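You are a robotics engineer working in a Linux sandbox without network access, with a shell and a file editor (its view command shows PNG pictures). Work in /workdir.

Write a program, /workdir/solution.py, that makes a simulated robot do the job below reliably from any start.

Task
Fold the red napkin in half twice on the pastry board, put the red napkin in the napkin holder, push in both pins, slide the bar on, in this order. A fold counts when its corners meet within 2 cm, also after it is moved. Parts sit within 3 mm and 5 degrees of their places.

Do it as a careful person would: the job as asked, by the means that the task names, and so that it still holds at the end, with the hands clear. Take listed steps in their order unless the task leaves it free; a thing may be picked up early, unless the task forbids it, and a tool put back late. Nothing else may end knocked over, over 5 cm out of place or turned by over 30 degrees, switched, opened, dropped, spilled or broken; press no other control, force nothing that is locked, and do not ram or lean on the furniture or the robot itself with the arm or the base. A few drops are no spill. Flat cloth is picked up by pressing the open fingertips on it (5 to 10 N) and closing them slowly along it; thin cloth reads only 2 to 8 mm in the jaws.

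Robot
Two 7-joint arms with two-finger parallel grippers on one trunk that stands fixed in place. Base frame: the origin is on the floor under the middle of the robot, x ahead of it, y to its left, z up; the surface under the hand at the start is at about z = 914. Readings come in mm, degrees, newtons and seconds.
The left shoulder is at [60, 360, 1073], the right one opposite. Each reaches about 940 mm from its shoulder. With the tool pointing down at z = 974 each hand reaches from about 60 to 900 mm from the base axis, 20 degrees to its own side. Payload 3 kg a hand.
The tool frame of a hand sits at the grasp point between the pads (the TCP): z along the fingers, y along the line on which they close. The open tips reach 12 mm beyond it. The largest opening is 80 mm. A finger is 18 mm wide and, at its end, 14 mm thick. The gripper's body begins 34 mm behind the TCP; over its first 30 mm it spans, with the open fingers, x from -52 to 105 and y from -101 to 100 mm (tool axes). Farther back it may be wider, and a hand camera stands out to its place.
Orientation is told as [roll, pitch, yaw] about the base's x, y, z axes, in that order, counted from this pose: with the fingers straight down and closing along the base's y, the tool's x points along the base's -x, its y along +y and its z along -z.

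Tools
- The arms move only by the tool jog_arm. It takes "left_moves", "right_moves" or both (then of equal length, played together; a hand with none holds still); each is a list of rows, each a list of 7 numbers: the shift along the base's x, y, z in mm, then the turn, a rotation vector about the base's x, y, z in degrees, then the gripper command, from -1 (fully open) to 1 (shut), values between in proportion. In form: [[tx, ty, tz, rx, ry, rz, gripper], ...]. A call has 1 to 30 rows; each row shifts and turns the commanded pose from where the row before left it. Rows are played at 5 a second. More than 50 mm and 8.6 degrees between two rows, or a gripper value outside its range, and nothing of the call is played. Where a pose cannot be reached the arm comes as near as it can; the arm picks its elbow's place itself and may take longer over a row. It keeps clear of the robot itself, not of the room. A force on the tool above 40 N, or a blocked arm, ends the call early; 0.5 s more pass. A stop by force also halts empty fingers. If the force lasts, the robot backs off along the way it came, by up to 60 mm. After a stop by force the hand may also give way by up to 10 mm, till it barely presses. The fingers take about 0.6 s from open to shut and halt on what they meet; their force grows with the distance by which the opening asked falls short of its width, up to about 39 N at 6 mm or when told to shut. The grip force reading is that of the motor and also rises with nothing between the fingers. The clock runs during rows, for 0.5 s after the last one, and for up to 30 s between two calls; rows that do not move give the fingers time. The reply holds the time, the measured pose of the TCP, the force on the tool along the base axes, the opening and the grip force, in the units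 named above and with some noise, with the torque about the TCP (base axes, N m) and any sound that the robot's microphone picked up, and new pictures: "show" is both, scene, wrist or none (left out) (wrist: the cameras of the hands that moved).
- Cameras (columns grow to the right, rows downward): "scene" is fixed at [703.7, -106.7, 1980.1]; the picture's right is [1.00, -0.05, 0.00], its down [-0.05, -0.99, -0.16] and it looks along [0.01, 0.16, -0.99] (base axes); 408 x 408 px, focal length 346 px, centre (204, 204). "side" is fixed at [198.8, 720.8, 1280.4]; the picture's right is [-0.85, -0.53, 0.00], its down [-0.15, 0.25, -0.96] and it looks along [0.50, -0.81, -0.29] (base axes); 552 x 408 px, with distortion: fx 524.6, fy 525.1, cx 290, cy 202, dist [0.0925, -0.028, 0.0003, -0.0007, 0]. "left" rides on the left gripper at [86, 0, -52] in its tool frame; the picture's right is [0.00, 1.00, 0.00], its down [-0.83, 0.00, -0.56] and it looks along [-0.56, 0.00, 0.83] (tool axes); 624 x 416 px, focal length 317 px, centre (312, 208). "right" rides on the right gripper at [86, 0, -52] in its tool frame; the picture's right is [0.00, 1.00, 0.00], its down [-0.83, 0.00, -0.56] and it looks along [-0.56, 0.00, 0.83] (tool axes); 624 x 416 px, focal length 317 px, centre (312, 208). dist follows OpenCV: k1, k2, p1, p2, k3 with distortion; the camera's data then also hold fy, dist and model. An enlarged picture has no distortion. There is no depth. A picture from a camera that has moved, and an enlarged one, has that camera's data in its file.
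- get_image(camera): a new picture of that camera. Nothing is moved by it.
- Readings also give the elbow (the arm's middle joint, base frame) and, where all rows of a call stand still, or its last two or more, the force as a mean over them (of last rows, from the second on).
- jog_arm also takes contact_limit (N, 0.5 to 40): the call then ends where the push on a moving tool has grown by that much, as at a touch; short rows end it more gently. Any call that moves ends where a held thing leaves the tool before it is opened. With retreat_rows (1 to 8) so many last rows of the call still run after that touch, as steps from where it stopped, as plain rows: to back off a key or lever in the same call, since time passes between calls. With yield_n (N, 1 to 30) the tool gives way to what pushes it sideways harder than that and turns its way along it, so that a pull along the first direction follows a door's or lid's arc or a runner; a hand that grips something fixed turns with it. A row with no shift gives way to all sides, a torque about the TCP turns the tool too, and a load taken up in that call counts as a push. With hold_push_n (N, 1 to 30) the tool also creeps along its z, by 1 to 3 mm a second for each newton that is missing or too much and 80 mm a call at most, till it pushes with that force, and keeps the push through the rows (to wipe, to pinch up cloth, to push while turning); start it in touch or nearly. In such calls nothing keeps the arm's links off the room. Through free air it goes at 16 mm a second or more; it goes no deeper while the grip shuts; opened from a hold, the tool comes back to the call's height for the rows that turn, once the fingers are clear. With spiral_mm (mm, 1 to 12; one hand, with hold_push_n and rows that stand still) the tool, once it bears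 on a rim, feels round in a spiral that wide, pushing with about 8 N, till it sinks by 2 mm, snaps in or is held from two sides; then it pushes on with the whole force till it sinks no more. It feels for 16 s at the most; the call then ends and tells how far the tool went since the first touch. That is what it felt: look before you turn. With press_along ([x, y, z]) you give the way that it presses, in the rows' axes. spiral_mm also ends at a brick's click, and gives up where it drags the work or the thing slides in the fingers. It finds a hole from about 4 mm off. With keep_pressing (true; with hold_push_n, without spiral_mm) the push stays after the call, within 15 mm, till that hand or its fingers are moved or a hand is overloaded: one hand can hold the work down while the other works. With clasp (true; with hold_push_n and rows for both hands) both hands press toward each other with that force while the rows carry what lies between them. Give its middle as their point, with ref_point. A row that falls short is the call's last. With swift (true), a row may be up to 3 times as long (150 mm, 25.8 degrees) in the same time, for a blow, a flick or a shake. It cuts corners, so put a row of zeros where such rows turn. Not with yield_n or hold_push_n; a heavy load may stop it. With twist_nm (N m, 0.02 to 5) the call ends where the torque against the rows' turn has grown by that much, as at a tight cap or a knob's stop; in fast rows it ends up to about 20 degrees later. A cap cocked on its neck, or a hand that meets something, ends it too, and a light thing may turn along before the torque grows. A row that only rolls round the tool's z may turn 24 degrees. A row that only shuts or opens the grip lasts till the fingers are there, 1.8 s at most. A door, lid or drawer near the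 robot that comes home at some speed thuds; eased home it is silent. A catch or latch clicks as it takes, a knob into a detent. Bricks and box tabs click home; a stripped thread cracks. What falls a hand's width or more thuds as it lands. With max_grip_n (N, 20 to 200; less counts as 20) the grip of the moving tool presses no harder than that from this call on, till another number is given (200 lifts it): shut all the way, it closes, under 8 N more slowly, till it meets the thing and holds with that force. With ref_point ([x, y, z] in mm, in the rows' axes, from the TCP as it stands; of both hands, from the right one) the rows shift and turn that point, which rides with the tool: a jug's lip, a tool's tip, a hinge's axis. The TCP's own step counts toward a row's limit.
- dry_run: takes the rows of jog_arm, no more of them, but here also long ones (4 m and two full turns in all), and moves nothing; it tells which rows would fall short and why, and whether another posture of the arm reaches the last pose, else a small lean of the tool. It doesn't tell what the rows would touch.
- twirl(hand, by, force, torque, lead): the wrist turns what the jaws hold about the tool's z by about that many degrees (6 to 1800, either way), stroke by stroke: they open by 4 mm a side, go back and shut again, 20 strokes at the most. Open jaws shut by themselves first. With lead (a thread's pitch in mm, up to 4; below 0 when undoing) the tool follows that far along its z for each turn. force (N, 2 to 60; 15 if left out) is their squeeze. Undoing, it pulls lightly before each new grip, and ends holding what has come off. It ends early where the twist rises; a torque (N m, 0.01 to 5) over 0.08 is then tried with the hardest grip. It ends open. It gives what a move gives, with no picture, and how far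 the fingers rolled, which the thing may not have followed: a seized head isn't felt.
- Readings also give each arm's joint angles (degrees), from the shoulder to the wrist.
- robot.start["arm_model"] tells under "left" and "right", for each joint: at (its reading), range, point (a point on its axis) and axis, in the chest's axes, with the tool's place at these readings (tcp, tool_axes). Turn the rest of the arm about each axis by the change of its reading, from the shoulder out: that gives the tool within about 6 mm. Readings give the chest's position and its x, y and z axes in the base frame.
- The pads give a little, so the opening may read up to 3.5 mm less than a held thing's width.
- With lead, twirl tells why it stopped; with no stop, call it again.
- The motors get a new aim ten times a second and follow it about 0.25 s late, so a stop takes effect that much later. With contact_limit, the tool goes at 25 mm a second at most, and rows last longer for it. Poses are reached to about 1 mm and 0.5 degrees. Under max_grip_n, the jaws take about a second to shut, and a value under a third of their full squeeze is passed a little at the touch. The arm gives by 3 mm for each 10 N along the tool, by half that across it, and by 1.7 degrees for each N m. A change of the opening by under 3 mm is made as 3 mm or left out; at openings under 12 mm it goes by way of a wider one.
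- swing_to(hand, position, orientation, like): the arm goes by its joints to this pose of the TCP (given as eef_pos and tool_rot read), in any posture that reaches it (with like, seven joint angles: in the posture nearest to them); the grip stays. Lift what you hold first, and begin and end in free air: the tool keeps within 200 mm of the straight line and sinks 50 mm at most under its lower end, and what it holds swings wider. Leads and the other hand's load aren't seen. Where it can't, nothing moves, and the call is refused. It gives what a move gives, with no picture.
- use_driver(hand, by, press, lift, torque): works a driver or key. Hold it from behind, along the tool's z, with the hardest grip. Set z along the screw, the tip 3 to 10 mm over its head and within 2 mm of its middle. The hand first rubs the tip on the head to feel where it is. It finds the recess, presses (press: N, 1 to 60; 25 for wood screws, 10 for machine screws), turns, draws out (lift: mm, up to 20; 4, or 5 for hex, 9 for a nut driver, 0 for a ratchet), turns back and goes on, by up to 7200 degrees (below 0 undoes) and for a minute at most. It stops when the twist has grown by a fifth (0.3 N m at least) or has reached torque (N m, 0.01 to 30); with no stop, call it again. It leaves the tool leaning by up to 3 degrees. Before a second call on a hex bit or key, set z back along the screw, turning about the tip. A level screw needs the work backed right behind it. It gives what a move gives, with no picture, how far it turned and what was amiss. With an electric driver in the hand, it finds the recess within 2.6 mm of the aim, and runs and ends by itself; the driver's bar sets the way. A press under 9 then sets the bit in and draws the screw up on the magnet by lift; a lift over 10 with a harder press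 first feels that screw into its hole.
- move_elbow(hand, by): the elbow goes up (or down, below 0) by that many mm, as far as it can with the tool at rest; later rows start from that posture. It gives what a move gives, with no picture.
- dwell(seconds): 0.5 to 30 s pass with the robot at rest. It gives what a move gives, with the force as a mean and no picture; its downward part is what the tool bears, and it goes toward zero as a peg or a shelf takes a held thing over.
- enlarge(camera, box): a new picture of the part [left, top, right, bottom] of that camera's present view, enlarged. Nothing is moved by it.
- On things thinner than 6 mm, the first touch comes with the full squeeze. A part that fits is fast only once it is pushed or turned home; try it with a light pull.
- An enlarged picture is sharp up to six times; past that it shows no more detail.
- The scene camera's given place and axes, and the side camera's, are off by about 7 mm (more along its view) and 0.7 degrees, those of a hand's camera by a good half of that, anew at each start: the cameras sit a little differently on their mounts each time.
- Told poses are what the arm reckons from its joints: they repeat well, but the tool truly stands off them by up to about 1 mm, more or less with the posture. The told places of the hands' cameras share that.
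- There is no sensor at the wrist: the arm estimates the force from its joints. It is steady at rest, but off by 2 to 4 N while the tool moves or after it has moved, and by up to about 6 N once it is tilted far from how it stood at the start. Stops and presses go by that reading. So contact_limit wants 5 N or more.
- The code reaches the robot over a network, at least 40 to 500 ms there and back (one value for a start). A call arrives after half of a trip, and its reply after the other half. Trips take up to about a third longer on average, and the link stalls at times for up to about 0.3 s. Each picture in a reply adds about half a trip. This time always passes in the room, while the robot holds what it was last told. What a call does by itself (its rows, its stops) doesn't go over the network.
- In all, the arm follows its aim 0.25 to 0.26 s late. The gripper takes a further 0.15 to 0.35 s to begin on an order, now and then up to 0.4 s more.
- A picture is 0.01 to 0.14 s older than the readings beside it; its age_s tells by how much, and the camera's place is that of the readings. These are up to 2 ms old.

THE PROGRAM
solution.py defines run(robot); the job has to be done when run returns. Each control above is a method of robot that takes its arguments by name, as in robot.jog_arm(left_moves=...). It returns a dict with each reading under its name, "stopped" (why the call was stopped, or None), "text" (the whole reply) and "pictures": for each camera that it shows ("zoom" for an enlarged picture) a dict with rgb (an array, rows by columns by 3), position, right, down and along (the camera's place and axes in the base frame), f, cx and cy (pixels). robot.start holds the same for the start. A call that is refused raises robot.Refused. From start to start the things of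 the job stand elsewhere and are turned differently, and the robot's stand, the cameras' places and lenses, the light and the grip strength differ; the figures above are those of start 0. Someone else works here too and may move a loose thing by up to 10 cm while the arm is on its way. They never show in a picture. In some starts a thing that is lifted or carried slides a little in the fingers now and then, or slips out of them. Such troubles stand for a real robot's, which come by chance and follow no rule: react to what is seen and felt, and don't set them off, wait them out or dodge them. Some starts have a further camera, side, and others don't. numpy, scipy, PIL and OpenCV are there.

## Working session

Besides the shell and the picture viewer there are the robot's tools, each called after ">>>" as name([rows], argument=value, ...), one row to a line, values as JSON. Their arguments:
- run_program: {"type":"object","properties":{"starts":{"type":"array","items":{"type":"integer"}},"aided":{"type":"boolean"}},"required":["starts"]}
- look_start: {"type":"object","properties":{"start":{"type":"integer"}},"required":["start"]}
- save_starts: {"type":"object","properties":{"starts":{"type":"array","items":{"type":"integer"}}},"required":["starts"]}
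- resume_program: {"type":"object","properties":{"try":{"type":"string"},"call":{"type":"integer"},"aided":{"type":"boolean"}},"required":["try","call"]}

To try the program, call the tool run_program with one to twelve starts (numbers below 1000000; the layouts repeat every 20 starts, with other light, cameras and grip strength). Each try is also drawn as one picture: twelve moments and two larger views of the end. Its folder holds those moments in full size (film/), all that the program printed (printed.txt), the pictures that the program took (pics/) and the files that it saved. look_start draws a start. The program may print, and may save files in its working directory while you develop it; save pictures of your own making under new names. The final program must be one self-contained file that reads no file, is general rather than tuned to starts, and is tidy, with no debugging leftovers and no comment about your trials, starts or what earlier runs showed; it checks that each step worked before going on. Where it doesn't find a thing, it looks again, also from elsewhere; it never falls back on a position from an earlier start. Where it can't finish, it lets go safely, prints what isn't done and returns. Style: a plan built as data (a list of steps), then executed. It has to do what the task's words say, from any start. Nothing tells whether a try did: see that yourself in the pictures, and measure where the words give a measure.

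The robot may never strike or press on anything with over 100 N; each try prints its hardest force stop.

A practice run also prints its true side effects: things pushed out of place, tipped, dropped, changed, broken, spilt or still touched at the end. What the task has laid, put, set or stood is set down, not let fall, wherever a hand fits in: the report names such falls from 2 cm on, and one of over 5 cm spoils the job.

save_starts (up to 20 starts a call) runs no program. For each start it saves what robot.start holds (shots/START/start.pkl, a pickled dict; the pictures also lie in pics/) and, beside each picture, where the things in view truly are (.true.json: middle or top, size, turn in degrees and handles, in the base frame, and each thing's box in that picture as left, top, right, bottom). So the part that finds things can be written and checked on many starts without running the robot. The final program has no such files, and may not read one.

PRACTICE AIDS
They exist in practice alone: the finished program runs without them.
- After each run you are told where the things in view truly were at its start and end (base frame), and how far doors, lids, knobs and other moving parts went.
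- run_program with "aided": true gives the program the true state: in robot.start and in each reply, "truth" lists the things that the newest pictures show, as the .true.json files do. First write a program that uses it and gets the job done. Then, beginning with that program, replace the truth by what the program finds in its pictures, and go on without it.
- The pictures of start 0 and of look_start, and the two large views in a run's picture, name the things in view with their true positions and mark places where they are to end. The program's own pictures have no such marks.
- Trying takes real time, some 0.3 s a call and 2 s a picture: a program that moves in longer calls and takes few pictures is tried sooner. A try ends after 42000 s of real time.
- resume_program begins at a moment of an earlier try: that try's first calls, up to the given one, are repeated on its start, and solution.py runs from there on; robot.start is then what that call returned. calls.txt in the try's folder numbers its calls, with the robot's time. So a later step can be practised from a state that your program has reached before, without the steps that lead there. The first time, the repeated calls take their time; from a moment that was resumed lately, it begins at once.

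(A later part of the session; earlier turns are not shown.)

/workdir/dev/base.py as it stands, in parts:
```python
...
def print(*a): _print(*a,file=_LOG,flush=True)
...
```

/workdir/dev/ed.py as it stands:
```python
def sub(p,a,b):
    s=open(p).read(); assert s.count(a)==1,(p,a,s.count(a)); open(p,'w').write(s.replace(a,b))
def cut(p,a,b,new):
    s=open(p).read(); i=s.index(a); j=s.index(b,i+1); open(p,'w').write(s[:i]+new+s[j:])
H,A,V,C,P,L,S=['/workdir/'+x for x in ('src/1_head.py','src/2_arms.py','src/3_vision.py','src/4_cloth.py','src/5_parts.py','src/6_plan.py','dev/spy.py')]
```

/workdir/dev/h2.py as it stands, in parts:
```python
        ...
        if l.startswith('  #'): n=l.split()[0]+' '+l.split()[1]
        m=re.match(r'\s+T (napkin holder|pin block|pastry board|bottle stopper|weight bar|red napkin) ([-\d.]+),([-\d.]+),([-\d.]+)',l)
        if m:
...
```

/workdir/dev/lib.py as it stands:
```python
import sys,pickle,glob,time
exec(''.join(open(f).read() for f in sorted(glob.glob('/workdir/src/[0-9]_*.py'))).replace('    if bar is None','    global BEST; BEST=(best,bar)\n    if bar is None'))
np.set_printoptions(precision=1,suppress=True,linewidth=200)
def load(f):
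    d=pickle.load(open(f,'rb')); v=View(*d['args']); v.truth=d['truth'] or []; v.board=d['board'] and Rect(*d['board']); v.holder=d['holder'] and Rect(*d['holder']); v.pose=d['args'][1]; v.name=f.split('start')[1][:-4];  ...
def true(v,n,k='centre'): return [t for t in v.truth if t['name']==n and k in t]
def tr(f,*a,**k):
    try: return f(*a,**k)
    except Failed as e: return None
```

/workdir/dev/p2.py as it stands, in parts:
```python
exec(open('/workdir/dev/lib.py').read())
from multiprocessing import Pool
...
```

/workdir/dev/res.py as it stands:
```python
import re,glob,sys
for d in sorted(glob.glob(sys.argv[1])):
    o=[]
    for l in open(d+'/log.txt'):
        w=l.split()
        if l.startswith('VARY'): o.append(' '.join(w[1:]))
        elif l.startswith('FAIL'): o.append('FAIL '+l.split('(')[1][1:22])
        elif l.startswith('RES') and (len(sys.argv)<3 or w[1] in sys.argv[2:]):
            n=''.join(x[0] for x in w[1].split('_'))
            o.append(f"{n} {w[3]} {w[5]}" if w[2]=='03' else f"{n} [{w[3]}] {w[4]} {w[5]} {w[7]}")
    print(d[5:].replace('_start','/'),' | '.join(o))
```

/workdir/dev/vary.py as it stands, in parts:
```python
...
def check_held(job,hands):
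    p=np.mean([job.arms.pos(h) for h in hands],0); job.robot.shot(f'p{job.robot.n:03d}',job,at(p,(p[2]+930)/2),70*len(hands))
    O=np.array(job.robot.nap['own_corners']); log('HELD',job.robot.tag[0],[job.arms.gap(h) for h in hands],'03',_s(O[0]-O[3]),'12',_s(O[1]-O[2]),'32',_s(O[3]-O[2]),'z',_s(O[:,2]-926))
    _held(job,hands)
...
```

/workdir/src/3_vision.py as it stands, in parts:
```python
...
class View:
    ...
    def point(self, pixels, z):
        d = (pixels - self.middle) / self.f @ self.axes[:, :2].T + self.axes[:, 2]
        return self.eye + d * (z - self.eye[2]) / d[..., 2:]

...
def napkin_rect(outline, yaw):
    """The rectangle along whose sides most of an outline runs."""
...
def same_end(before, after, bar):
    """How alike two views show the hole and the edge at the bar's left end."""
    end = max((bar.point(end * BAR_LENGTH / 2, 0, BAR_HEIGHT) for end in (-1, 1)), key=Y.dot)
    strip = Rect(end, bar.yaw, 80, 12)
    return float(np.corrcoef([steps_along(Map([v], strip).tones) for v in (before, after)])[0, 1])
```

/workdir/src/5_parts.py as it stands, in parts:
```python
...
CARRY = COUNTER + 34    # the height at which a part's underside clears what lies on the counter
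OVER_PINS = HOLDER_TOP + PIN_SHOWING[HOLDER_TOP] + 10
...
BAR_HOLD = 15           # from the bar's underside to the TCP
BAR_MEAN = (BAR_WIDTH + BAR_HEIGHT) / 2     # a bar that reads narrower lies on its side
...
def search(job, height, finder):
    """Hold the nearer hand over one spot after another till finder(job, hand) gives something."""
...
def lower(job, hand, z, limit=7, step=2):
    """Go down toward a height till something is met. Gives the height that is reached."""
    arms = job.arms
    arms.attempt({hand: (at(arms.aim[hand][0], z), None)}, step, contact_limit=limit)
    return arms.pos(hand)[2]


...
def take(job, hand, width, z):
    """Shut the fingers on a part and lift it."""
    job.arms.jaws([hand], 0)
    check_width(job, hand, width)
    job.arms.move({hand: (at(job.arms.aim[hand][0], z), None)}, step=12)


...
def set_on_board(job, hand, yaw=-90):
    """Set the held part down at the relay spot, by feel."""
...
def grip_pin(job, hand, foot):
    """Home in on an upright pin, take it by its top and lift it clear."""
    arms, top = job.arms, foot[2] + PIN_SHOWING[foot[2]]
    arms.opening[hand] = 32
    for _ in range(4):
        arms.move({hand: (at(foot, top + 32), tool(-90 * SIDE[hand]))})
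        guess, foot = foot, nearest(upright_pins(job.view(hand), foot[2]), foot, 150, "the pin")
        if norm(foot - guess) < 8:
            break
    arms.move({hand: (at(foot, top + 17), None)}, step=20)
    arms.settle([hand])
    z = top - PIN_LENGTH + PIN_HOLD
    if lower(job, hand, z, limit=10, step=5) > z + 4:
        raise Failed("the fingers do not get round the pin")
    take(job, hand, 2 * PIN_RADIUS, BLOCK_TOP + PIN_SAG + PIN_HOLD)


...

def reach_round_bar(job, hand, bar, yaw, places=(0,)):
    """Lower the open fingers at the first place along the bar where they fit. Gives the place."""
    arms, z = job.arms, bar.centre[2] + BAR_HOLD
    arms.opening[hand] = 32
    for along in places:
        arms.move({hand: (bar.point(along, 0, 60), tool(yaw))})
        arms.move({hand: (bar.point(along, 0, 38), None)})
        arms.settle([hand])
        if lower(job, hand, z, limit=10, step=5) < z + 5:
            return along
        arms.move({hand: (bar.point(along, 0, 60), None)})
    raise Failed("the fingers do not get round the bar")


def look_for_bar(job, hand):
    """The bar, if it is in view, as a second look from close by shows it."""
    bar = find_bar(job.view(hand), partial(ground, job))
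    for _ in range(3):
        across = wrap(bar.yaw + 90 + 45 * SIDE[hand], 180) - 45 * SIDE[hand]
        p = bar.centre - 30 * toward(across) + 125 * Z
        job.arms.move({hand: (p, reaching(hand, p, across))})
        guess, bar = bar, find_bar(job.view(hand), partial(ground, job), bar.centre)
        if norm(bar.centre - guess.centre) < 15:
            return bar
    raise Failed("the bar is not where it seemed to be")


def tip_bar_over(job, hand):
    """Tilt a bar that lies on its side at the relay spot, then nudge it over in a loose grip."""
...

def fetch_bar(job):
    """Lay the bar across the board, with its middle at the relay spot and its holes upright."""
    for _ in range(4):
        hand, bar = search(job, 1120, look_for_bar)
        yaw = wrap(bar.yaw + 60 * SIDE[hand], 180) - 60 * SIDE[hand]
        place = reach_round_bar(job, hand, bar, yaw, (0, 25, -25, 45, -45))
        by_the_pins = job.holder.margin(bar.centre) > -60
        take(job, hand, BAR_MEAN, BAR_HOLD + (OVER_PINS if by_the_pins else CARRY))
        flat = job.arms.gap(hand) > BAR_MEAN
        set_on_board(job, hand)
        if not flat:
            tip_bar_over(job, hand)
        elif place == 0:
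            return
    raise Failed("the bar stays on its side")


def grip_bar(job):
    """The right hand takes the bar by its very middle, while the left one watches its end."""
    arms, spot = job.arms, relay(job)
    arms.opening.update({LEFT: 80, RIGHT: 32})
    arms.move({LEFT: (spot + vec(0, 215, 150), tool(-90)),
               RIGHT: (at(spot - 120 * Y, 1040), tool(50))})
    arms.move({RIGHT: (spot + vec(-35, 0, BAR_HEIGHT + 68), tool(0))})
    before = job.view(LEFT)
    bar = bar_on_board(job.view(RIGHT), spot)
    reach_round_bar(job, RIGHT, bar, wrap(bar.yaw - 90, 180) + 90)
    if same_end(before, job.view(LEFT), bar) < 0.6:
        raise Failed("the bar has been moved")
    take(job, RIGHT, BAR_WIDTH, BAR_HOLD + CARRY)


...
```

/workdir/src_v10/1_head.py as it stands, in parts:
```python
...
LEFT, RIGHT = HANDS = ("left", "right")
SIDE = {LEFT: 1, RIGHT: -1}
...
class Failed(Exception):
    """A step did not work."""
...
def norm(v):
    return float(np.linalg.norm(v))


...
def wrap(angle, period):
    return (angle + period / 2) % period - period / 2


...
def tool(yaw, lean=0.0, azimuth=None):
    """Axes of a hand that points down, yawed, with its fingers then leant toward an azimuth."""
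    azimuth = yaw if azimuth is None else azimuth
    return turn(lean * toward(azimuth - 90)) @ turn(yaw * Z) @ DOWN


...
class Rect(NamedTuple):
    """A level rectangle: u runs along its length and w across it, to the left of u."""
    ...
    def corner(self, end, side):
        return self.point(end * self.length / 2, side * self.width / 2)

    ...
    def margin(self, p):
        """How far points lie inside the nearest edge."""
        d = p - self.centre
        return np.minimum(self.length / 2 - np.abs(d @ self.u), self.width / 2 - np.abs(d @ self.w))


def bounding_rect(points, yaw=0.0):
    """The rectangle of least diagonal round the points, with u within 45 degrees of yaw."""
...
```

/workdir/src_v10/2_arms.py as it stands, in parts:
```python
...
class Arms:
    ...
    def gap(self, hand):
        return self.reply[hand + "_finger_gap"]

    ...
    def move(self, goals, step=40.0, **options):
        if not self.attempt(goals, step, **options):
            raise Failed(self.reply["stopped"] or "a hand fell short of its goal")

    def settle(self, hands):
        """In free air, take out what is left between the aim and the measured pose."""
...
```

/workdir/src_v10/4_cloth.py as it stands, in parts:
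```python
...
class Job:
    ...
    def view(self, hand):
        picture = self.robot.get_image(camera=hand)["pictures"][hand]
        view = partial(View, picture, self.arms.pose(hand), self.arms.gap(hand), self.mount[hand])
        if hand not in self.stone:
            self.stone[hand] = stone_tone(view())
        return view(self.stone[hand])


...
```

```bash
cd /workdir && grep -n "40 N\|above 40\|get round" runs/068_start200/log.txt | cut -c1-200; n=$(grep -n "get round" runs/068_start200/log.txt | head -1 | cut -d: -f1); sed -n "$((n-30)),$((n+6))p" runs/068_start200/log.txt | cut -c1-250;  n=$(grep -n "get round" runs/068_start150/log.txt | head -1 | cut -d: -f1); sed -n "$((n-14)),$((n+16))p" runs/068_start150/log.txt | cut -c1-250
```

```text
322:  #192 t=260.2/1 | l 666.8,314.1,944.3 r-0,0,-3 F-2.5,0.8,0.8 g32.0 {'contact_limit': 10} stopped in row 3 (left hand): the force on the tool passed its limit at 40 N (the readings are from after 
323:   >> stopped in row 3 (left hand): the force on the tool passed its limit at 40 N (the readings are from after the stop); the commanded pose is now the measured one
353:FAIL fetch_bar Failed('the fingers do not get round the bar') 
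   >> stopped in row 3 (left hand): the force on the tool passed its limit at 40 N (the readings are from after the stop); the commanded pose is now the measured one
  #193 t=261.0/1 | l 666.9,314.3,971.8 r-0,0,-3 F-0.8,1.2,0.2 g32.0  
  #194 t=261.8/1 | l 691.8,313.3,972.2 r-0,0,-3 F-1.8,1.8,0.5 g32.0  
  #195 t=262.8/1 | l 690.9,313.4,949.7 r-0,-0,-3 F-1.5,1.2,0.4 g32.0  
  #196 t=263.6/1 | l 692.6,312.6,950.8 r-0,-0,-3 F-1.5,1.5,1.5 g32.0  
  #197 t=264.4/1 | l 690.5,312.9,950.4 r0,0,-3 F-0.7,1.6,1.5 g32.0  
  #198 t=265.2/1 | l 691.4,313.1,949.8 r0,0,-2 F-0.1,1.3,1.2 g32.0  
  #199 t=266.7/2 | l 691.7,312.7,944.8 r-0,0,-3 F-1.4,1.2,2 g32.0 {'contact_limit': 10} stopped in row 4 (left hand): the force on the tool changed by as much as was asked; the commanded pose now lies on the row's line, as far along as the tool got
   >> stopped in row 4 (left hand): the force on the tool changed by as much as was asked; the commanded pose now lies on the row's line, as far along as the tool got
  #200 t=267.5/1 | l 690.9,313.5,970.3 r-0,0,-3 F-1.4,1,0.2 g32.0  
  #201 t=268.6/1 | l 641,315.6,970.6 r-0,0,-3 F-1,1,1.1 g32.0  
  #202 t=269.4/1 | l 641.2,315.6,949.3 r0,0,-3 F-2.1,1.4,0 g32.0  
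  #203 t=270.8/2 | l 641.5,315.4,944.6 r-0,0,-3 F-1.3,0.3,1.3 g32.0 {'contact_limit': 10} stopped in row 4 (left hand): the force on the tool changed by as much as was asked; the commanded pose now lies on the row's line, as far along as the tool got
   >> stopped in row 4 (left hand): the force on the tool changed by as much as was asked; the commanded pose now lies on the row's line, as far along as the tool got
  #204 t=271.7/1 | l 641.2,315.7,971.1 r0,0,-3 F-0.8,-0.3,0.9 g32.0  
  #205 t=272.7/1 | l 711.3,312.2,972.1 r0,0,-3 F-1.8,0.6,2 g32.0  
  #206 t=273.5/1 | l 710.6,313.2,949.7 r0,0,-3 F0.2,1.2,-0.2 g32.0  
  #207 t=274.6/1 | l 712.4,311.3,949.8 r0,0,-2 F-0.3,1.1,-0.8 g32.0  
  #208 t=275.4/1 | l 711.1,311.6,950.6 r0,-0,-3 F-1.1,0.4,-0.5 g32.0  
  #209 t=276.2/1 | l 711.2,311.6,950.6 r0,0,-3 F-1.6,0.3,-0.8 g32.0  
  #210 t=277.7/2 | l 711.8,311.7,945 r-0,0,-3 F-1.6,-0.1,1.2 g32.0 {'contact_limit': 10} stopped in row 4 (left hand): the force on the tool changed by as much as was asked; the commanded pose now lies on the row's line, as far along as the tool got
   >> stopped in row 4 (left hand): the force on the tool changed by as much as was asked; the commanded pose now lies on the row's line, as far along as the tool got
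  #211 t=278.6/1 | l 710.8,312.6,970.5 r0,0,-3 F-2.3,1.1,0.7 g32.0  
  #212 t=280.6/2 | l 621.9,316.4,971 r-0,0,-3 F-0.6,1.6,0.1 g32.0  
  #213 t=281.4/1 | l 621.9,316,949.2 r-0,0,-3 F-0.3,1.6,1.6 g32.0  
  #214 t=282.2/1 | l 621.3,317.1,949.9 r0,-0,-2 F-0.3,1,1.4 g32.0  
  #215 t=283.8/1 | l 621.1,316.6,951 r-0,0,-3 F0.1,1.1,1.9 g32.0  
  #216 t=285.3/2 | l 621.5,316,944.2 r-0,0,-3 F-1.4,1.1,1.2 g32.2 {'contact_limit': 10} stopped in row 4 (left hand): the force on the tool changed by as much as was asked; the commanded pose now lies on the row's line, as far along as the tool got
   >> stopped in row 4 (left hand): the force on the tool changed by as much as was asked; the commanded pose now lies on the row's line, as far along as the tool got
  #217 t=286.2/1 | l 621,316.5,971 r-0,0,-3 F-1.5,0,-0.5 g32.0  
FAIL fetch_bar Failed('the fingers do not get round the bar') 
  #218 t=287.6/1 | l 621,316.4,971.4 r-0,0,-3 F-1.8,0.2,0.2 g62.0  
  #219 t=288.7/1 | l 620.5,316.5,1039.5 r-0,0,-3 F-0.8,0.1,0 g62.0  
  #220 t=289.5/1 | r 600.1,-330.1,1089.9 r0,0,90 F1.7,0.9,-1.6 g79.8  
  #221 t=290.4/1 | r 600.1,-330.2,1089.9 r0,0,90 F1.8,0.7,-1.5 g79.8  
ACT bar_is_on
  #222 t=293.2/2 | l 599.6,330.2,1089.8 r0,-0,-90 F-0.4,1.1,0.7 g62.0 | r 690.6,-332.8,1095.3 r0,0,90 F0.7,-0.3,-0.6 g79.8  
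  #176 t=222.1/2 | l 723.1,328.9,944.6 r0,0,0 F0.3,2.7,1.6 g31.7 {'contact_limit': 10} stopped in row 4 (left hand): the force on the tool changed by as much as was asked; the commanded pose now lies on the row's line, as far along as the tool got
   >> stopped in row 4 (left hand): the force on the tool changed by as much as was asked; the commanded pose now lies on the row's line, as far along as the tool got
  #177 t=222.8/1 | l 722.7,329.2,971.3 r0,0,0 F0,1.7,0.9 g31.7  
  #178 t=223.9/1 | l 792.6,328.6,972.3 r0,0,0 F-0.3,2.2,-0.1 g31.7  
  #179 t=224.8/1 | l 793.2,328.9,950.2 r0,0,0 F0.2,-0.3,-0.3 g31.7  
  #180 t=226.2/2 | l 793.1,328.8,944.3 r0,0,0 F-0.4,1.3,1.8 g31.5 {'contact_limit': 10} stopped in row 4 (left hand): the force on the tool changed by as much as was asked; the commanded pose now lies on the row's line, as far along as the tool got
   >> stopped in row 4 (left hand): the force on the tool changed by as much as was asked; the commanded pose now lies on the row's line, as far along as the tool got
  #181 t=226.9/1 | l 793,328.5,971.7 r0,0,0 F1.6,1.4,0.4 g31.7  
  #182 t=228.8/2 | l 703.4,328.1,972.8 r0,0,-0 F0.9,0.1,0.1 g31.7  
  #183 t=230.3/1 | l 702.6,328.5,950.8 r0,-0,-0 F0.8,1,0.6 g31.7  
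  #184 t=231.1/1 | l 703.5,328,950.6 r0,0,0 F0.9,1,1.1 g31.7  
  #185 t=232.4/2 | l 703.7,328,944.5 r0,0,0 F0.8,0.9,1.8 g31.5 {'contact_limit': 10} stopped in row 4 (left hand): the force on the tool changed by as much as was asked; the commanded pose now lies on the row's line, as far along as the tool got
   >> stopped in row 4 (left hand): the force on the tool changed by as much as was asked; the commanded pose now lies on the row's line, as far along as the tool got
  #186 t=233.1/1 | l 702.4,328.7,971.8 r0,0,0 F-1.1,1,-0.1 g31.7  
FAIL fetch_bar Failed('the fingers do not get round the bar') 
  #187 t=234.3/1 | l 702.5,328.5,972.5 r-0,0,0 F-0.6,0.5,1.1 g61.7  
  #188 t=235.2/1 | l 701.6,328.8,1040.1 r-0,0,0 F0.1,0.2,1.6 g61.7  
  #189 t=236.0/1 | r 598.3,-330,1089.4 r0,-0,90 F2.4,0.6,-0.4 g80.0  
  #190 t=236.7/1 | r 596.8,-330.3,1088.9 r0,-0,90 F3.2,-0.8,-0.2 g80.0  
ACT bar_is_on
  #191 t=239.8/2 | l 599.7,329.7,1090.3 r-0,-0,-90 F2.2,0.6,-0.3 g61.7 | r 685.4,-329.7,1095.1 r0,-0,90 F0.1,-0.4,-0.3 g80.0  
      T weight bar 837,311,923 y0.0 t0; 
    view v192_bar_is_on_r
GOAL bar_is_on False [681.1,-296.6 yaw -0.5 168x126]
ACT fetch_bar
  #193 t=241.8/2 | l 700,349.9,1119.5 r-0,-0,-90 F-0.2,1.7,1 g79.8 | r 598.3,-329.4,1089.7 r0,-0,90 F0.8,0.1,-0.7 g80.0  
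    view v194_fetch_bar_l
    = find_bar [836.1,312.5 yaw 0.0 254x22]
  #195 t=243.8/2 | l 835.5,341.8,1038.9 r2,0,-90 F1.5,1.7,-1.5 g79.8  
    view v196_fetch_bar_l
    = find_bar [835.6,312 yaw 0.3 254x22]
```

```bash
cd /workdir && python3 - <<'EOF'
exec(open('dev/ed.py').read())
s=open(P).read()
a=s.index('def reach_round_bar'); b=s.index('def look_for_bar')
s=s[:a]+'''def reach_round_bar(job, hand, spot, yaw):
    """Lower the open fingers round the bar. Tells whether they got down; if not, they go up."""
    arms, z = job.arms, spot[2] + BAR_HOLD
    arms.opening[hand] = 32
    arms.move({hand: (spot + 60 * Z, tool(yaw))})
    arms.move({hand: (spot + 38 * Z, None)})
    arms.settle([hand])
    if lower(job, hand, z, limit=10, step=3) < z + 5:
        return True
    arms.move({hand: (spot + 90 * Z, None)})
    return False


'''+s[b:]
a=s.index('def fetch_bar'); b=s.index('def grip_bar')
s=s[:a]+'''def pick_up_bar(job):
    """Take the bar as near its middle as the things beside it allow. Gives hand and place."""
    for place in (0, 0, 25, -25, 45, -45):
        hand, bar = search(job, 1120, look_for_bar)
        job.last_seen = bar.centre
        yaw = wrap(bar.yaw + 60 * SIDE[hand], 180) - 60 * SIDE[hand]
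        if reach_round_bar(job, hand, bar.point(place), yaw):
            by_the_pins = job.holder.margin(bar.centre) > -60
            take(job, hand, BAR_MEAN, BAR_HOLD + (OVER_PINS if by_the_pins else CARRY))
            return hand, place
    raise Failed("the fingers do not get round the bar")


def fetch_bar(job):
    """Lay the bar across the board, with its middle at the relay spot and its holes upright."""
    for _ in range(4):
        hand, place = pick_up_bar(job)
        flat = job.arms.gap(hand) > BAR_MEAN
        set_on_board(job, hand)
        if not flat:
            tip_bar_over(job, hand)
        elif place == 0:
            return
    raise Failed("the bar stays on its side")


'''+s[b:]
open(P,'w').write(s)
sub(P,'''    reach_round_bar(job, RIGHT, bar, wrap(bar.yaw - 90, 180) + 90)
    if same_end(before, job.view(LEFT), bar) < 0.6:
''','''    if (not reach_round_bar(job, RIGHT, bar.centre, wrap(bar.yaw - 90, 180) + 90)
            or same_end(before, job.view(LEFT), bar) < 0.6):
''')
sub(P,"lower(job, hand, z, limit=10, step=5)","lower(job, hand, z, limit=10, step=3)")
EOF
cat > dev/f1.py <<'EOF'
exec(open('/workdir/dev/lib.py').read())
from multiprocessing import Pool
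import re
def one(fl):
    n=int(re.search(r'/v(\d+)_',fl).group(1)); fr=fl.replace(f'v{n:03d}',f'v{n+1:03d}').replace('_l.pkl','_r.pkl')
    try: vs=[load(fl),load(fr)]
    except FileNotFoundError: return
    t=[x for v in vs for x in true(v,'red napkin','own_corners')]
    if not t: return
    O=np.array(t[0]['own_corners'],float); D=np.linalg.norm(O[:,None]-O,axis=2).max()
    if D>100: return
    b=tr(find_board,vs)
    if b is None: return
    o=tr(napkin_outline,vs,b)
    if o is None: return
    r=napkin_rect(o,b.yaw); B=bounding_rect(o,b.yaw); m=r.margin(o)
    return fl,D,O,tuple(r),tuple(B),o,tuple(b)
fs=sorted(glob.glob('runs/0[3-6]*/v*_measures_l.pkl')); print(len(fs))
with Pool(8) as P: R=[x for x in P.map(one,fs) if x]
pickle.dump(R,open('v/f1.pkl','wb')); print(len(R))
EOF
time python3 dev/f1.py
```

```text
434
138
real	0m31.480s
user	0m53.866s
sys	0m7.068s
```

```bash
cd /workdir && cat > dev/f2.py <<'EOF'
exec(open('/workdir/dev/lib.py').read())
R=pickle.load(open('v/f1.pkl','rb'))
rows=[]
for fl,D,O,r,B,o,b in R:
    r=Rect(*r);B=Rect(*B)
    m=r.margin(o)
    # near the free corner (far-left)
    c=B.corner(1,1); gap=np.linalg.norm((o-c)[:,:2],axis=1).min()
    rows.append((D,fl[5:18],r.length,r.width,B.length,B.width,-m.min(),m.max(),gap,[round(np.linalg.norm((o-B.corner(a,bb))[:,:2],axis=1).min()) for a,bb in((-1,-1),(-1,1),(1,-1))]))
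rows.sort(key=lambda r:r[0])
A=np.array([r[2:9] for r in rows if r[0]<13]); print(len(A)); print(np.percentile(A,[0,5,50,95,100],axis=0))
for r in rows:
    if r[0]>=13: print(f"{r[0]:.0f} {r[1]} rect {r[2]:.0f}x{r[3]:.0f} box {r[4]:.0f}x{r[5]:.0f} out {r[6]:.0f} in {r[7]:.0f} cornergap {r[8]:.0f}",r[9])
EOF
python3 dev/f2.py
```

```text
75
[[146.5 144.4 151.3 149.5   2.    1.5   2. ]
 [148.  145.2 152.2 149.9   2.7   2.    2.6]
 [149.2 147.7 154.5 155.4   5.3   2.9   4.6]
 [150.4 153.6 157.1 160.9   9.7   7.8   9.1]
 [152.3 156.8 158.  166.5  16.9  10.   18.2]]
13 033_start20/v rect 152x147 box 155x156 out 6 in 3 cornergap 7 [3, 3, 6]
13 033_start31/v rect 149x150 box 155x157 out 6 in 7 cornergap 5 [13, 12, 12]
14 057_start26/v rect 150x147 box 154x154 out 5 in 4 cornergap 9 [3, 3, 5]
14 034_start35/v rect 150x151 box 156x158 out 5 in 7 cornergap 7 [11, 6, 13]
14 039_start40/v rect 148x145 box 153x154 out 9 in 3 cornergap 2 [8, 6, 8]
14 063_start107/ rect 151x147 box 155x158 out 6 in 3 cornergap 7 [6, 3, 8]
14 041_start33/v rect 150x149 box 154x161 out 6 in 2 cornergap 7 [8, 4, 6]
14 032_start31/v rect 144x150 box 154x156 out 9 in 9 cornergap 4 [16, 20, 10]
15 065_start42/v rect 148x145 box 152x150 out 3 in 2 cornergap 3 [6, 7, 4]
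15 057_start106/ rect 151x148 box 155x156 out 6 in 3 cornergap 8 [3, 5, 3]
15 033_start23/v rect 152x153 box 156x159 out 4 in 7 cornergap 8 [10, 13, 10]
15 057_start35/v rect 150x149 box 155x157 out 5 in 7 cornergap 6 [10, 8, 14]
15 033_start29/v rect 151x150 box 158x157 out 6 in 6 cornergap 7 [13, 7, 13]
16 063_start67/v rect 151x148 box 155x168 out 13 in 3 cornergap 8 [12, 3, 14]
16 033_start39/v rect 145x147 box 153x156 out 7 in 9 cornergap 10 [8, 7, 20]
16 057_start42/v rect 150x146 box 158x162 out 12 in 3 cornergap 8 [11, 2, 15]
16 039_start46/v rect 150x147 box 154x158 out 6 in 3 cornergap 7 [4, 4, 7]
17 039_start52/v rect 152x147 box 155x166 out 14 in 3 cornergap 6 [11, 2, 17]
19 033_start26/v rect 144x142 box 150x159 out 14 in 9 cornergap 6 [9, 3, 18]
19 057_start54/v rect 151x148 box 157x162 out 8 in 5 cornergap 11 [7, 9, 6]
19 034_start33/v rect 152x148 box 155x165 out 8 in 3 cornergap 9 [8, 4, 12]
19 033_start37/v rect 152x152 box 157x159 out 4 in 9 cornergap 6 [12, 14, 14]
20 034_start37/v rect 152x151 box 158x159 out 6 in 7 cornergap 7 [11, 1, 14]
20 033_start33/v rect 144x150 box 152x158 out 6 in 13 cornergap 5 [10, 6, 22]
21 039_start56/v rect 150x146 box 154x164 out 10 in 3 cornergap 8 [9, 3, 12]
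23 032_start37/v rect 145x151 box 152x165 out 14 in 17 cornergap 15 [31, 15, 11]
23 063_start26/v rect 151x149 box 157x156 out 6 in 9 cornergap 15 [4, 4, 5]
25 063_start112/ rect 150x149 box 153x155 out 3 in 5 cornergap 6 [7, 8, 5]
26 057_start105/ rect 153x155 box 162x163 out 7 in 9 cornergap 9 [16, 15, 18]
27 032_start27/v rect 143x146 box 148x152 out 4 in 8 cornergap 11 [11, 3, 5]
29 039_start42/v rect 149x149 box 153x162 out 8 in 6 cornergap 11 [10, 3, 8]
30 063_start27/v rect 150x147 box 157x156 out 6 in 5 cornergap 12 [3, 2, 8]
30 032_start29/v rect 140x153 box 143x164 out 6 in 11 cornergap 7 [21, 15, 12]
31 063_start105/ rect 152x152 box 157x165 out 7 in 9 cornergap 10 [14, 16, 17]
32 052_start105/ rect 153x166 box 163x174 out 7 in 13 cornergap 14 [22, 22, 18]
32 052_start105/ rect 152x164 box 163x171 out 7 in 13 cornergap 13 [21, 21, 17]
32 052_start105/ rect 152x163 box 162x171 out 7 in 12 cornergap 13 [22, 21, 17]
36 052_start106/ rect 148x150 box 158x173 out 17 in 4 cornergap 14 [3, 11, 25]
36 032_start26/v rect 142x71 box 150x86 out 8 in 13 cornergap 11 [21, 29, 20]
36 032_start26/v rect 142x69 box 150x86 out 11 in 12 cornergap 11 [20, 30, 19]
36 032_start26/v rect 141x70 box 151x86 out 10 in 12 cornergap 11 [21, 28, 19]
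38 041_start42/v rect 153x153 box 166x163 out 11 in 7 cornergap 17 [10, 2, 16]
39 033_start35/v rect 131x140 box 150x149 out 15 in 11 cornergap 15 [10, 7, 28]
40 068_start204/ rect 156x152 box 169x161 out 11 in 10 cornergap 18 [17, 19, 19]
42 034_start20/v rect 147x167 box 154x176 out 7 in 13 cornergap 15 [7, 22, 7]
42 034_start20/v rect 147x167 box 153x176 out 6 in 13 cornergap 15 [7, 22, 7]
42 034_start20/v rect 147x166 box 153x176 out 7 in 13 cornergap 15 [7, 22, 7]
42 032_start34/v rect 152x123 box 155x136 out 10 in 14 cornergap 9 [25, 19, 22]
43 032_start35/v rect 143x166 box 149x174 out 5 in 13 cornergap 19 [18, 22, 7]
43 032_start35/v rect 143x166 box 150x175 out 5 in 13 cornergap 19 [19, 23, 7]
43 032_start35/v rect 143x165 box 150x174 out 5 in 13 cornergap 19 [18, 23, 7]
43 063_start54/v rect 155x149 box 168x160 out 10 in 10 cornergap 22 [10, 3, 18]
44 063_start6/v0 rect 151x149 box 164x161 out 11 in 6 cornergap 17 [11, 2, 17]
44 033_start21/v rect 149x144 box 153x160 out 11 in 3 cornergap 9 [9, 2, 13]
45 032_start39/v rect 146x157 box 151x167 out 5 in 23 cornergap 30 [14, 24, 9]
58 032_start23/v rect 147x153 box 152x175 out 16 in 9 cornergap 19 [16, 27, 14]
58 034_start26/v rect 148x146 box 156x155 out 6 in 6 cornergap 14 [8, 8, 3]
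59 032_start21/v rect 140x119 box 149x141 out 20 in 6 cornergap 11 [22, 11, 26]
59 032_start21/v rect 139x120 box 148x141 out 20 in 6 cornergap 11 [22, 10, 26]
59 032_start21/v rect 140x120 box 149x141 out 20 in 6 cornergap 11 [22, 11, 26]
61 033_start27/v rect 144x143 box 147x170 out 16 in 10 cornergap 17 [12, 5, 26]
70 063_start42/v rect 146x144 box 153x153 out 6 in 8 cornergap 8 [6, 13, 5]
72 032_start33/v rect 144x144 box 151x152 out 6 in 19 cornergap 26 [19, 2, 7]
```

```bash
cd /workdir && for r in 052 057 058 059 060 061 062 063 064; do f=$(ls -d runs/${r}_* 2>/dev/null | head -1); [ -z "$f" ] && continue; echo "== $r"; grep -n "^SECOND_LAY\|^HANG" $f/solution.py | cut -c1-170; sed -n '/^def VARY/,/^# ======== practice/p' $f/solution.py | grep -v "^IDS\|^def close\|^_held\|^TRACE\|cv2.imwrite\|im=L\|s=job.robot; s.n\|O=np.array(job\|p=np.mean\|_held(job\|^def check_held" | cut -c1-200 | head -14; python3 dev/res.py "runs/${r}_*" fold_again | cut -c1-110; done
```

```text
== 052
741:HANG = 142      # the height at which a napkin held by its crease hangs clear of the board
744:SECOND_LAY = [(0, [(0, HANG), (3, 131), (60, 118), (105, 114)]), (12, [(150, 68), (205, 8)])]
def VARY(key): pass


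# ======== practice harness
052/105 fa [32] -8,29,0 -15,28,0 -5,13,3 | FAIL the napkin does not l | fa [32] -8,29,0 -15,28,0 -5,13,3 | FAI
052/106 fa [36] -5,8,2 -6,4,1 -35,-7,3 | FAIL stopped in row 1 
052/107 fa [8] -2,5,2 -7,4,1 -1,5,3
052/108 fa [8] 1,5,2 -5,1,1 2,3,3
052/111 fa [5] -1,5,2 -4,3,1 -1,4,3
052/112 fa [10] -5,4,2 -9,3,1 -4,6,3
052/113 fa [8] -3,5,2 -7,4,1 -3,5,3
052/116 fa [6] -2,4,2 -5,2,1 -1,5,3
052/117 fa [7] 0,5,2 -6,4,1 0,5,3
052/122 fa [8] -4,4,2 -7,2,1 -4,6,3
052/125 fa [11] -2,11,2 -6,5,1 -2,8,3
052/145 fa [6] -2,4,2 -5,2,1 -2,5,3
== 057
743:HANG = 142      # the height at which a napkin held by its crease hangs clear of the board
746:SECOND_LAY = [(0, [(0, HANG + 6), (3, 140), (60, 128), (105, 123)]), (12, [(152, 74), (210, 8)])]
def VARY(key): pass
def VARY(key):
    global GX
    GX=[0,10][key%2==0]; log('VARY',GX)
def stroke_flat(job):
    arms,holder=job.arms,job.holder
    arms.move({RIGHT:(at(arms.aim[RIGHT][0],HOLDER_FLOOR+TIP+7),None)},step=20)
    arms.attempt({RIGHT:(arms.aim[RIGHT][0]-45*holder.w,None)},step=8)
    arms.shift({RIGHT:50*Z})
SHOTS.append('stroke_flat')
TEST=PLAN[:4]+[Step('s',[stroke_flat])]


# ======== practice harness
057/105 0 | fa [26] -9,18,0 -16,20,0 -8,20,1
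057/106 10 | fa [15] -7,8,2 -13,7,1 -8,11,2
057/21 0 | fa [12] -4,6,2 -11,5,1 -6,9,2
057/26 10 | fa [14] -7,7,2 -12,6,1 -9,10,2
057/27 0 | fa -128,94,-2 -130,-68,-1 | FAIL the napkin does not l | fa -128,94,-2 -130,-68,-1 | FAIL the napki
057/33 0 | fa [12] -4,8,2 -10,6,1 -5,10,3
057/35 0 | fa [15] -6,9,2 -12,9,1 -7,12,2
057/42 10 | fa [16] -9,11,2 -14,8,1 -10,12,3
057/48 10 | fa [13] -4,6,2 -12,4,1 -5,8,2
057/50 10 | fa [13] -6,8,2 -10,7,1 -7,10,3
057/54 10 | fa [19] -8,10,2 -17,8,1 -11,13,2
057/67 0 | fa [13] -6,7,2 -10,6,1 -7,10,3
== 058
743:HANG = 142      # the height at which a napkin held by its crease hangs clear of the board
746:SECOND_LAY = [(0, [(0, HANG + 6), (3, 140), (60, 128), (105, 123)]), (12, [(152, 74), (210, 8)])]
1350:SECOND_LAY=[(0,[(0,HANG+4),(3,134),(60,119),(105,114)]),(12,[(150,68),(205,8)])]
def VARY(key): pass
TAB={26:('A',6,24),106:('B',6,36),46:('C',6,10),66:('A',6,36),6:('B',6,24),
     27:('B',-5,10),7:('A',-5,10),67:('C',-5,36),107:('C',-5,24),105:('B',-5,24),54:('C',6,24),42:('A',-5,36)}
SECOND_LAY=[(0,[(0,HANG+4),(3,134),(60,119),(105,114)]),(12,[(150,68),(205,8)])]
def VARY(key):
    global GX,V1,ERR
    V1,ERR,GX=TAB[key]; log('VARY',V1,ERR,GX)
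def fold_once(job):
    arms, board, napkin = job.arms, job.board, job.napkin
    inset,op={'A':(45,31),'B':(24,34),'C':(45,80)}[V1]
    C=np.array(job.robot.nap['own_corners'],float); w=unit(at(C[3]-C[2],0)); u=vec(w[1],-w[0],0)
    P={h:on_middle_line(job,(napkin.width/2-inset)*SIDE[h]) for h in HANDS}
    P={h:p+(ERR-149-(p-C[2])@u)*u for h,p in P.items()}
    arms.opening.update(dict.fromkeys(HANDS, op))
058/105 B -5 24 | FAIL the right hand holds  | fa -36,17,0 -6,18,0
058/106 B 6 36 | FAIL the left hand holds n
058/107 C -5 24 | FAIL the left hand holds n
058/26 A 6 24 | FAIL the right hand holds  | fa -17,14,0 -28,32,-5
058/27 B -5 10 | FAIL the right hand holds 
058/42 A -5 36 | FAIL the left hand holds n
058/46 C 6 10 | FAIL the right hand holds 
058/54 C 6 24 | FAIL the right hand holds 
058/6 B 6 24 | fa [34] 17,29,0 20,-5,0 -1,12,3
058/66 A 6 36 | FAIL the right hand holds  | fa -19,19,0 -29,33,0
058/67 C -5 36 | FAIL the left hand holds n
058/7 A -5 10 | FAIL stopped in row 12 
== 059
743:HANG = 142      # the height at which a napkin held by its crease hangs clear of the board
746:SECOND_LAY = [(0, [(0, HANG + 6), (3, 140), (60, 128), (105, 123)]), (12, [(152, 74), (210, 8)])]
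1350:SECOND_LAY=[(0,[(0,HANG+4),(3,134),(60,119),(105,114)]),(12,[(150,68),(205,8)])]
def VARY(key): pass
TAB={26:(46,6,24),106:(52,6,36),46:(52,6,10),66:(46,6,10),6:(52,0,24),
     27:(46,-5,10),7:(52,-5,10),67:(46,-5,36),107:(52,-5,24),105:(46,0,24),54:(46,2,24),42:(52,-2,36)}
SECOND_LAY=[(0,[(0,HANG+4),(3,134),(60,119),(105,114)]),(12,[(150,68),(205,8)])]
def VARY(key):
    global GX,V1,ERR
    V1,ERR,GX=TAB[key]; log('VARY',V1,ERR,GX)
def fold_once(job):
    arms, board, napkin = job.arms, job.board, job.napkin
    inset,op=45,V1
    C=np.array(job.robot.nap['own_corners'],float); w=unit(at(C[3]-C[2],0)); u=vec(w[1],-w[0],0)
    P={h:on_middle_line(job,(napkin.width/2-inset)*SIDE[h]) for h in HANDS}
    P={h:p+(ERR-149-(p-C[2])@u)*u for h,p in P.items()}
    arms.opening.update(dict.fromkeys(HANDS, op))
059/105 46 0 24 | fa [52] -5,41,0 -37,0,0 5,23,0 | FAIL the right hand holds 
059/106 52 6 36 | FAIL stopped in row 4  | fa -3,2,-2 0,14,0
059/107 52 -5 24 | FAIL the napkin does not l | fa -33,4,0 -35,6,0
059/26 46 6 24 | fa [10] -3,7,2 -8,4,1 -3,9,3
059/27 46 -5 10 | fa [13] -6,7,2 -12,5,1 -6,10,3
059/42 52 -2 36 | FAIL stopped in row 3 
059/46 52 6 10 | fa [29] 20,13,3 16,11,2 -9,10,3
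059/54 46 2 24 | fa [30] -5,29,0 -10,1,0 18,13,0 | FAIL the right hand holds 
059/6 52 0 24 | fa [19] -12,11,2 -16,8,1 -14,13,2
059/66 46 6 10 | fa [14] -6,7,2 -13,5,1 -8,9,3
059/67 46 -5 36 | fa 116,-4,-23 -12,-2,1
059/7 52 -5 10 | FAIL the napkin does not l | fa -33,4,0 -35,5,0
== 060
743:HANG = 142      # the height at which a napkin held by its crease hangs clear of the board
746:SECOND_LAY = [(0, [(0, HANG + 6), (3, 140), (60, 128), (105, 123)]), (12, [(152, 74), (210, 8)])]
def VARY(key): pass
check_held=_held
def probe(job,name,pic=False):
    p=job.arms.pos(RIGHT)
    if pic: job.robot.shot(f'p{job.robot.n:03d}_{name}',job,at(p,(p[2]+930)/2),100)
    else: job.robot.get_image(camera='side')
    log('PR',name,job.arms.gap(RIGHT),'apex %.0f [%.0f]'%(job.robot.nap['top_z']-p[2]+12,D),' '.join(_s(np.round(c)) for c in O-at(p,926)))
def begin(job):
    measures(job, 0.5, 1)
    arms, board, napkin = job.arms, job.board, job.napkin
    end = at(board.point(-70, -135), CLOTH_TCP)
    ways = [Rect(end + 205 * toward(yaw), yaw) for yaw in board.yaw + np.arange(90, 115)]
    way = next((w for w in ways if in_reach(RIGHT, w.point(0, 0, HANG), DOWN)), ways[-1])
    axes = reaching(RIGHT, napkin.point(GX, 0, 150), napkin.yaw, napkin.yaw)
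060/105 
== 061
743:HANG = 142      # the height at which a napkin held by its crease hangs clear of the board
746:SECOND_LAY = [(0, [(0, HANG + 6), (3, 140), (60, 128), (105, 123)]), (12, [(152, 74), (210, 8)])]
def VARY(key): pass
check_held=_held
def probe(job,name,pic=False):
    p=job.arms.pos(RIGHT)
    if pic: job.robot.shot(f'p{job.robot.n:03d}_{name}',job,at(p,(p[2]+930)/2),100)
    else: job.robot.get_image(camera='side')
    log('PR',name,job.arms.gap(RIGHT),'apex %.0f [%.0f]'%(job.robot.nap['top_z']-p[2]+12,D),' '.join(_s(np.round(c)) for c in O-at(p,926)))
def begin(job):
    measures(job, 0.5, 1)
    arms, board, napkin = job.arms, job.board, job.napkin
    end = at(board.point(-70, -135), CLOTH_TCP)
    ways = [Rect(end + 205 * toward(yaw), yaw) for yaw in board.yaw + np.arange(90, 115)]
    way = next((w for w in ways if in_reach(RIGHT, w.point(0, 0, HANG), DOWN)), ways[-1])
    axes = reaching(RIGHT, napkin.point(GX, 0, 150), napkin.yaw, napkin.yaw)
061/105 
== 062
743:HANG = 142      # the height at which a napkin held by its crease hangs clear of the board
746:SECOND_LAY = [(0, [(0, HANG + 6), (3, 140), (60, 128), (105, 123)]), (12, [(152, 74), (210, 8)])]
def VARY(key): pass
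check_held=_held
def probe(job,name,pic=False):
    p=job.arms.pos(RIGHT)
    if pic: job.robot.shot(f'p{job.robot.n:03d}_{name}',job,at(p,(p[2]+930)/2),100)
    else: job.robot.get_image(camera='side')
    log('PR',name,job.arms.gap(RIGHT),'apex %.0f [%.0f]'%(job.robot.nap['top_z']-p[2]+12,D),' '.join(_s(np.round(c)) for c in O-at(p,926)))
def begin(job):
    measures(job, 0.5, 1)
    arms, board, napkin = job.arms, job.board, job.napkin
    end = at(board.point(-70, -135), CLOTH_TCP)
    ways = [Rect(end + 205 * toward(yaw), yaw) for yaw in board.yaw + np.arange(90, 115)]
    way = next((w for w in ways if in_reach(RIGHT, w.point(0, 0, HANG), DOWN)), ways[-1])
    axes = reaching(RIGHT, napkin.point(GX, 0, 150), napkin.yaw, napkin.yaw)
062/105 
== 063
743:HANG = 142      # the height at which a napkin held by its crease hangs clear of the board
746:SECOND_LAY = [(0, [(0, HANG + 4), (3, 134), (60, 119), (105, 114)]), (12, [(150, 68), (205, 8)])]
def VARY(key): pass
TAB={105:-12,54:-12,6:-12,27:-12,112:-12,26:-24,42:-24,7:-24,122:-24,46:-5,67:-5,107:-5}
def VARY(key):
    global GX
    GX=TAB[key]; log('VARY',GX)
TEST=[p._replace(tries=1) for p in PLAN[:4]]


# ======== practice harness
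063/105 -12 | fa [31] -18,15,0 -28,13,0 -8,12,2
063/107 -5 | fa [14] -8,9,2 -11,7,1 -8,11,3
063/112 -12 | fa [25] -7,17,2 -18,17,0 -7,17,4
063/122 -24 | fa [11] 2,10,1 -6,6,0 3,10,2
063/26 -24 | fa [23] -17,10,2 -22,5,1 -20,11,4
063/27 -12 | fa [30] -13,18,0 -24,18,0 -13,18,2
063/42 -24 | fa [70] -31,63,3 -39,7,0 -20,63,0
063/46 -5 | fa [11] -7,8,1 -9,5,0 -5,8,3
063/54 -12 | fa [43] -30,19,0 -40,17,-1 -31,21,1
063/6 -12 | fa [44] -26,28,0 -35,27,0 -22,28,1
063/67 -5 | fa [16] -7,12,2 -12,10,1 -6,13,3
063/7 -24 | fa [7] 3,6,0 3,1,0 3,3,2
== 064
744:HANG = 142      # the height at which a napkin held by its crease hangs clear of the board
747:SECOND_LAY = [(0, [(0, HANG), (3, 131), (60, 118), (105, 114)]), (12, [(150, 68), (205, 8)])]
def VARY(key): pass
_rr,_pinch=raise_ridge,pinch
def gather(job, hand, to):
    arms = job.arms
    touch = arms.press({hand: 9}, BOARD_TOP + 1)[hand]
    arms.play({hand: [arms.aim[hand]] * int((80-to)/3.5)}, open_to=to)
    arms.move({hand: (at(arms.aim[hand][0], touch + 5), None)}, step=6)
    arms.jaws([hand], 0)
def VARY(key):
    global raise_ridge,pinch
    v=TAB[key]; log('VARY',v)
    if v!='A':
        raise_ridge=lambda job,hand: gather(job,hand,v)
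        pinch=lambda job,hands,o: len(hands)==2 and _pinch(job,hands,o)
064/105 A | FAIL the right hand holds  | fa -4,2,0 -4,3,0
064/107 50 | fa [8] -2,6,2 -7,4,1 -2,7,3
064/112 A | fa [6] -1,4,2 -5,1,1 -1,5,3
064/122 50 | fa [9] -3,5,2 -6,3,1 -4,7,3
064/26 50 | fa [10] -5,6,2 -8,5,1 -6,8,3
064/27 A | fa [9] -3,6,2 -7,4,1 -4,8,3
064/42 A | fa [7] -2,4,2 -6,2,1 -3,6,3
064/46 50 | fa [8] -3,5,2 -7,3,1 -3,5,3
064/54 A | fa [11] -6,8,2 -10,5,1 -6,9,3
064/6 A | fa [9] -2,5,2 -8,4,1 -3,7,2
064/67 50 | fa [7] -1,5,2 -5,3,1 -2,6,3
064/7 50 | fa [9] -4,5,2 -8,4,1 -4,6,3
```

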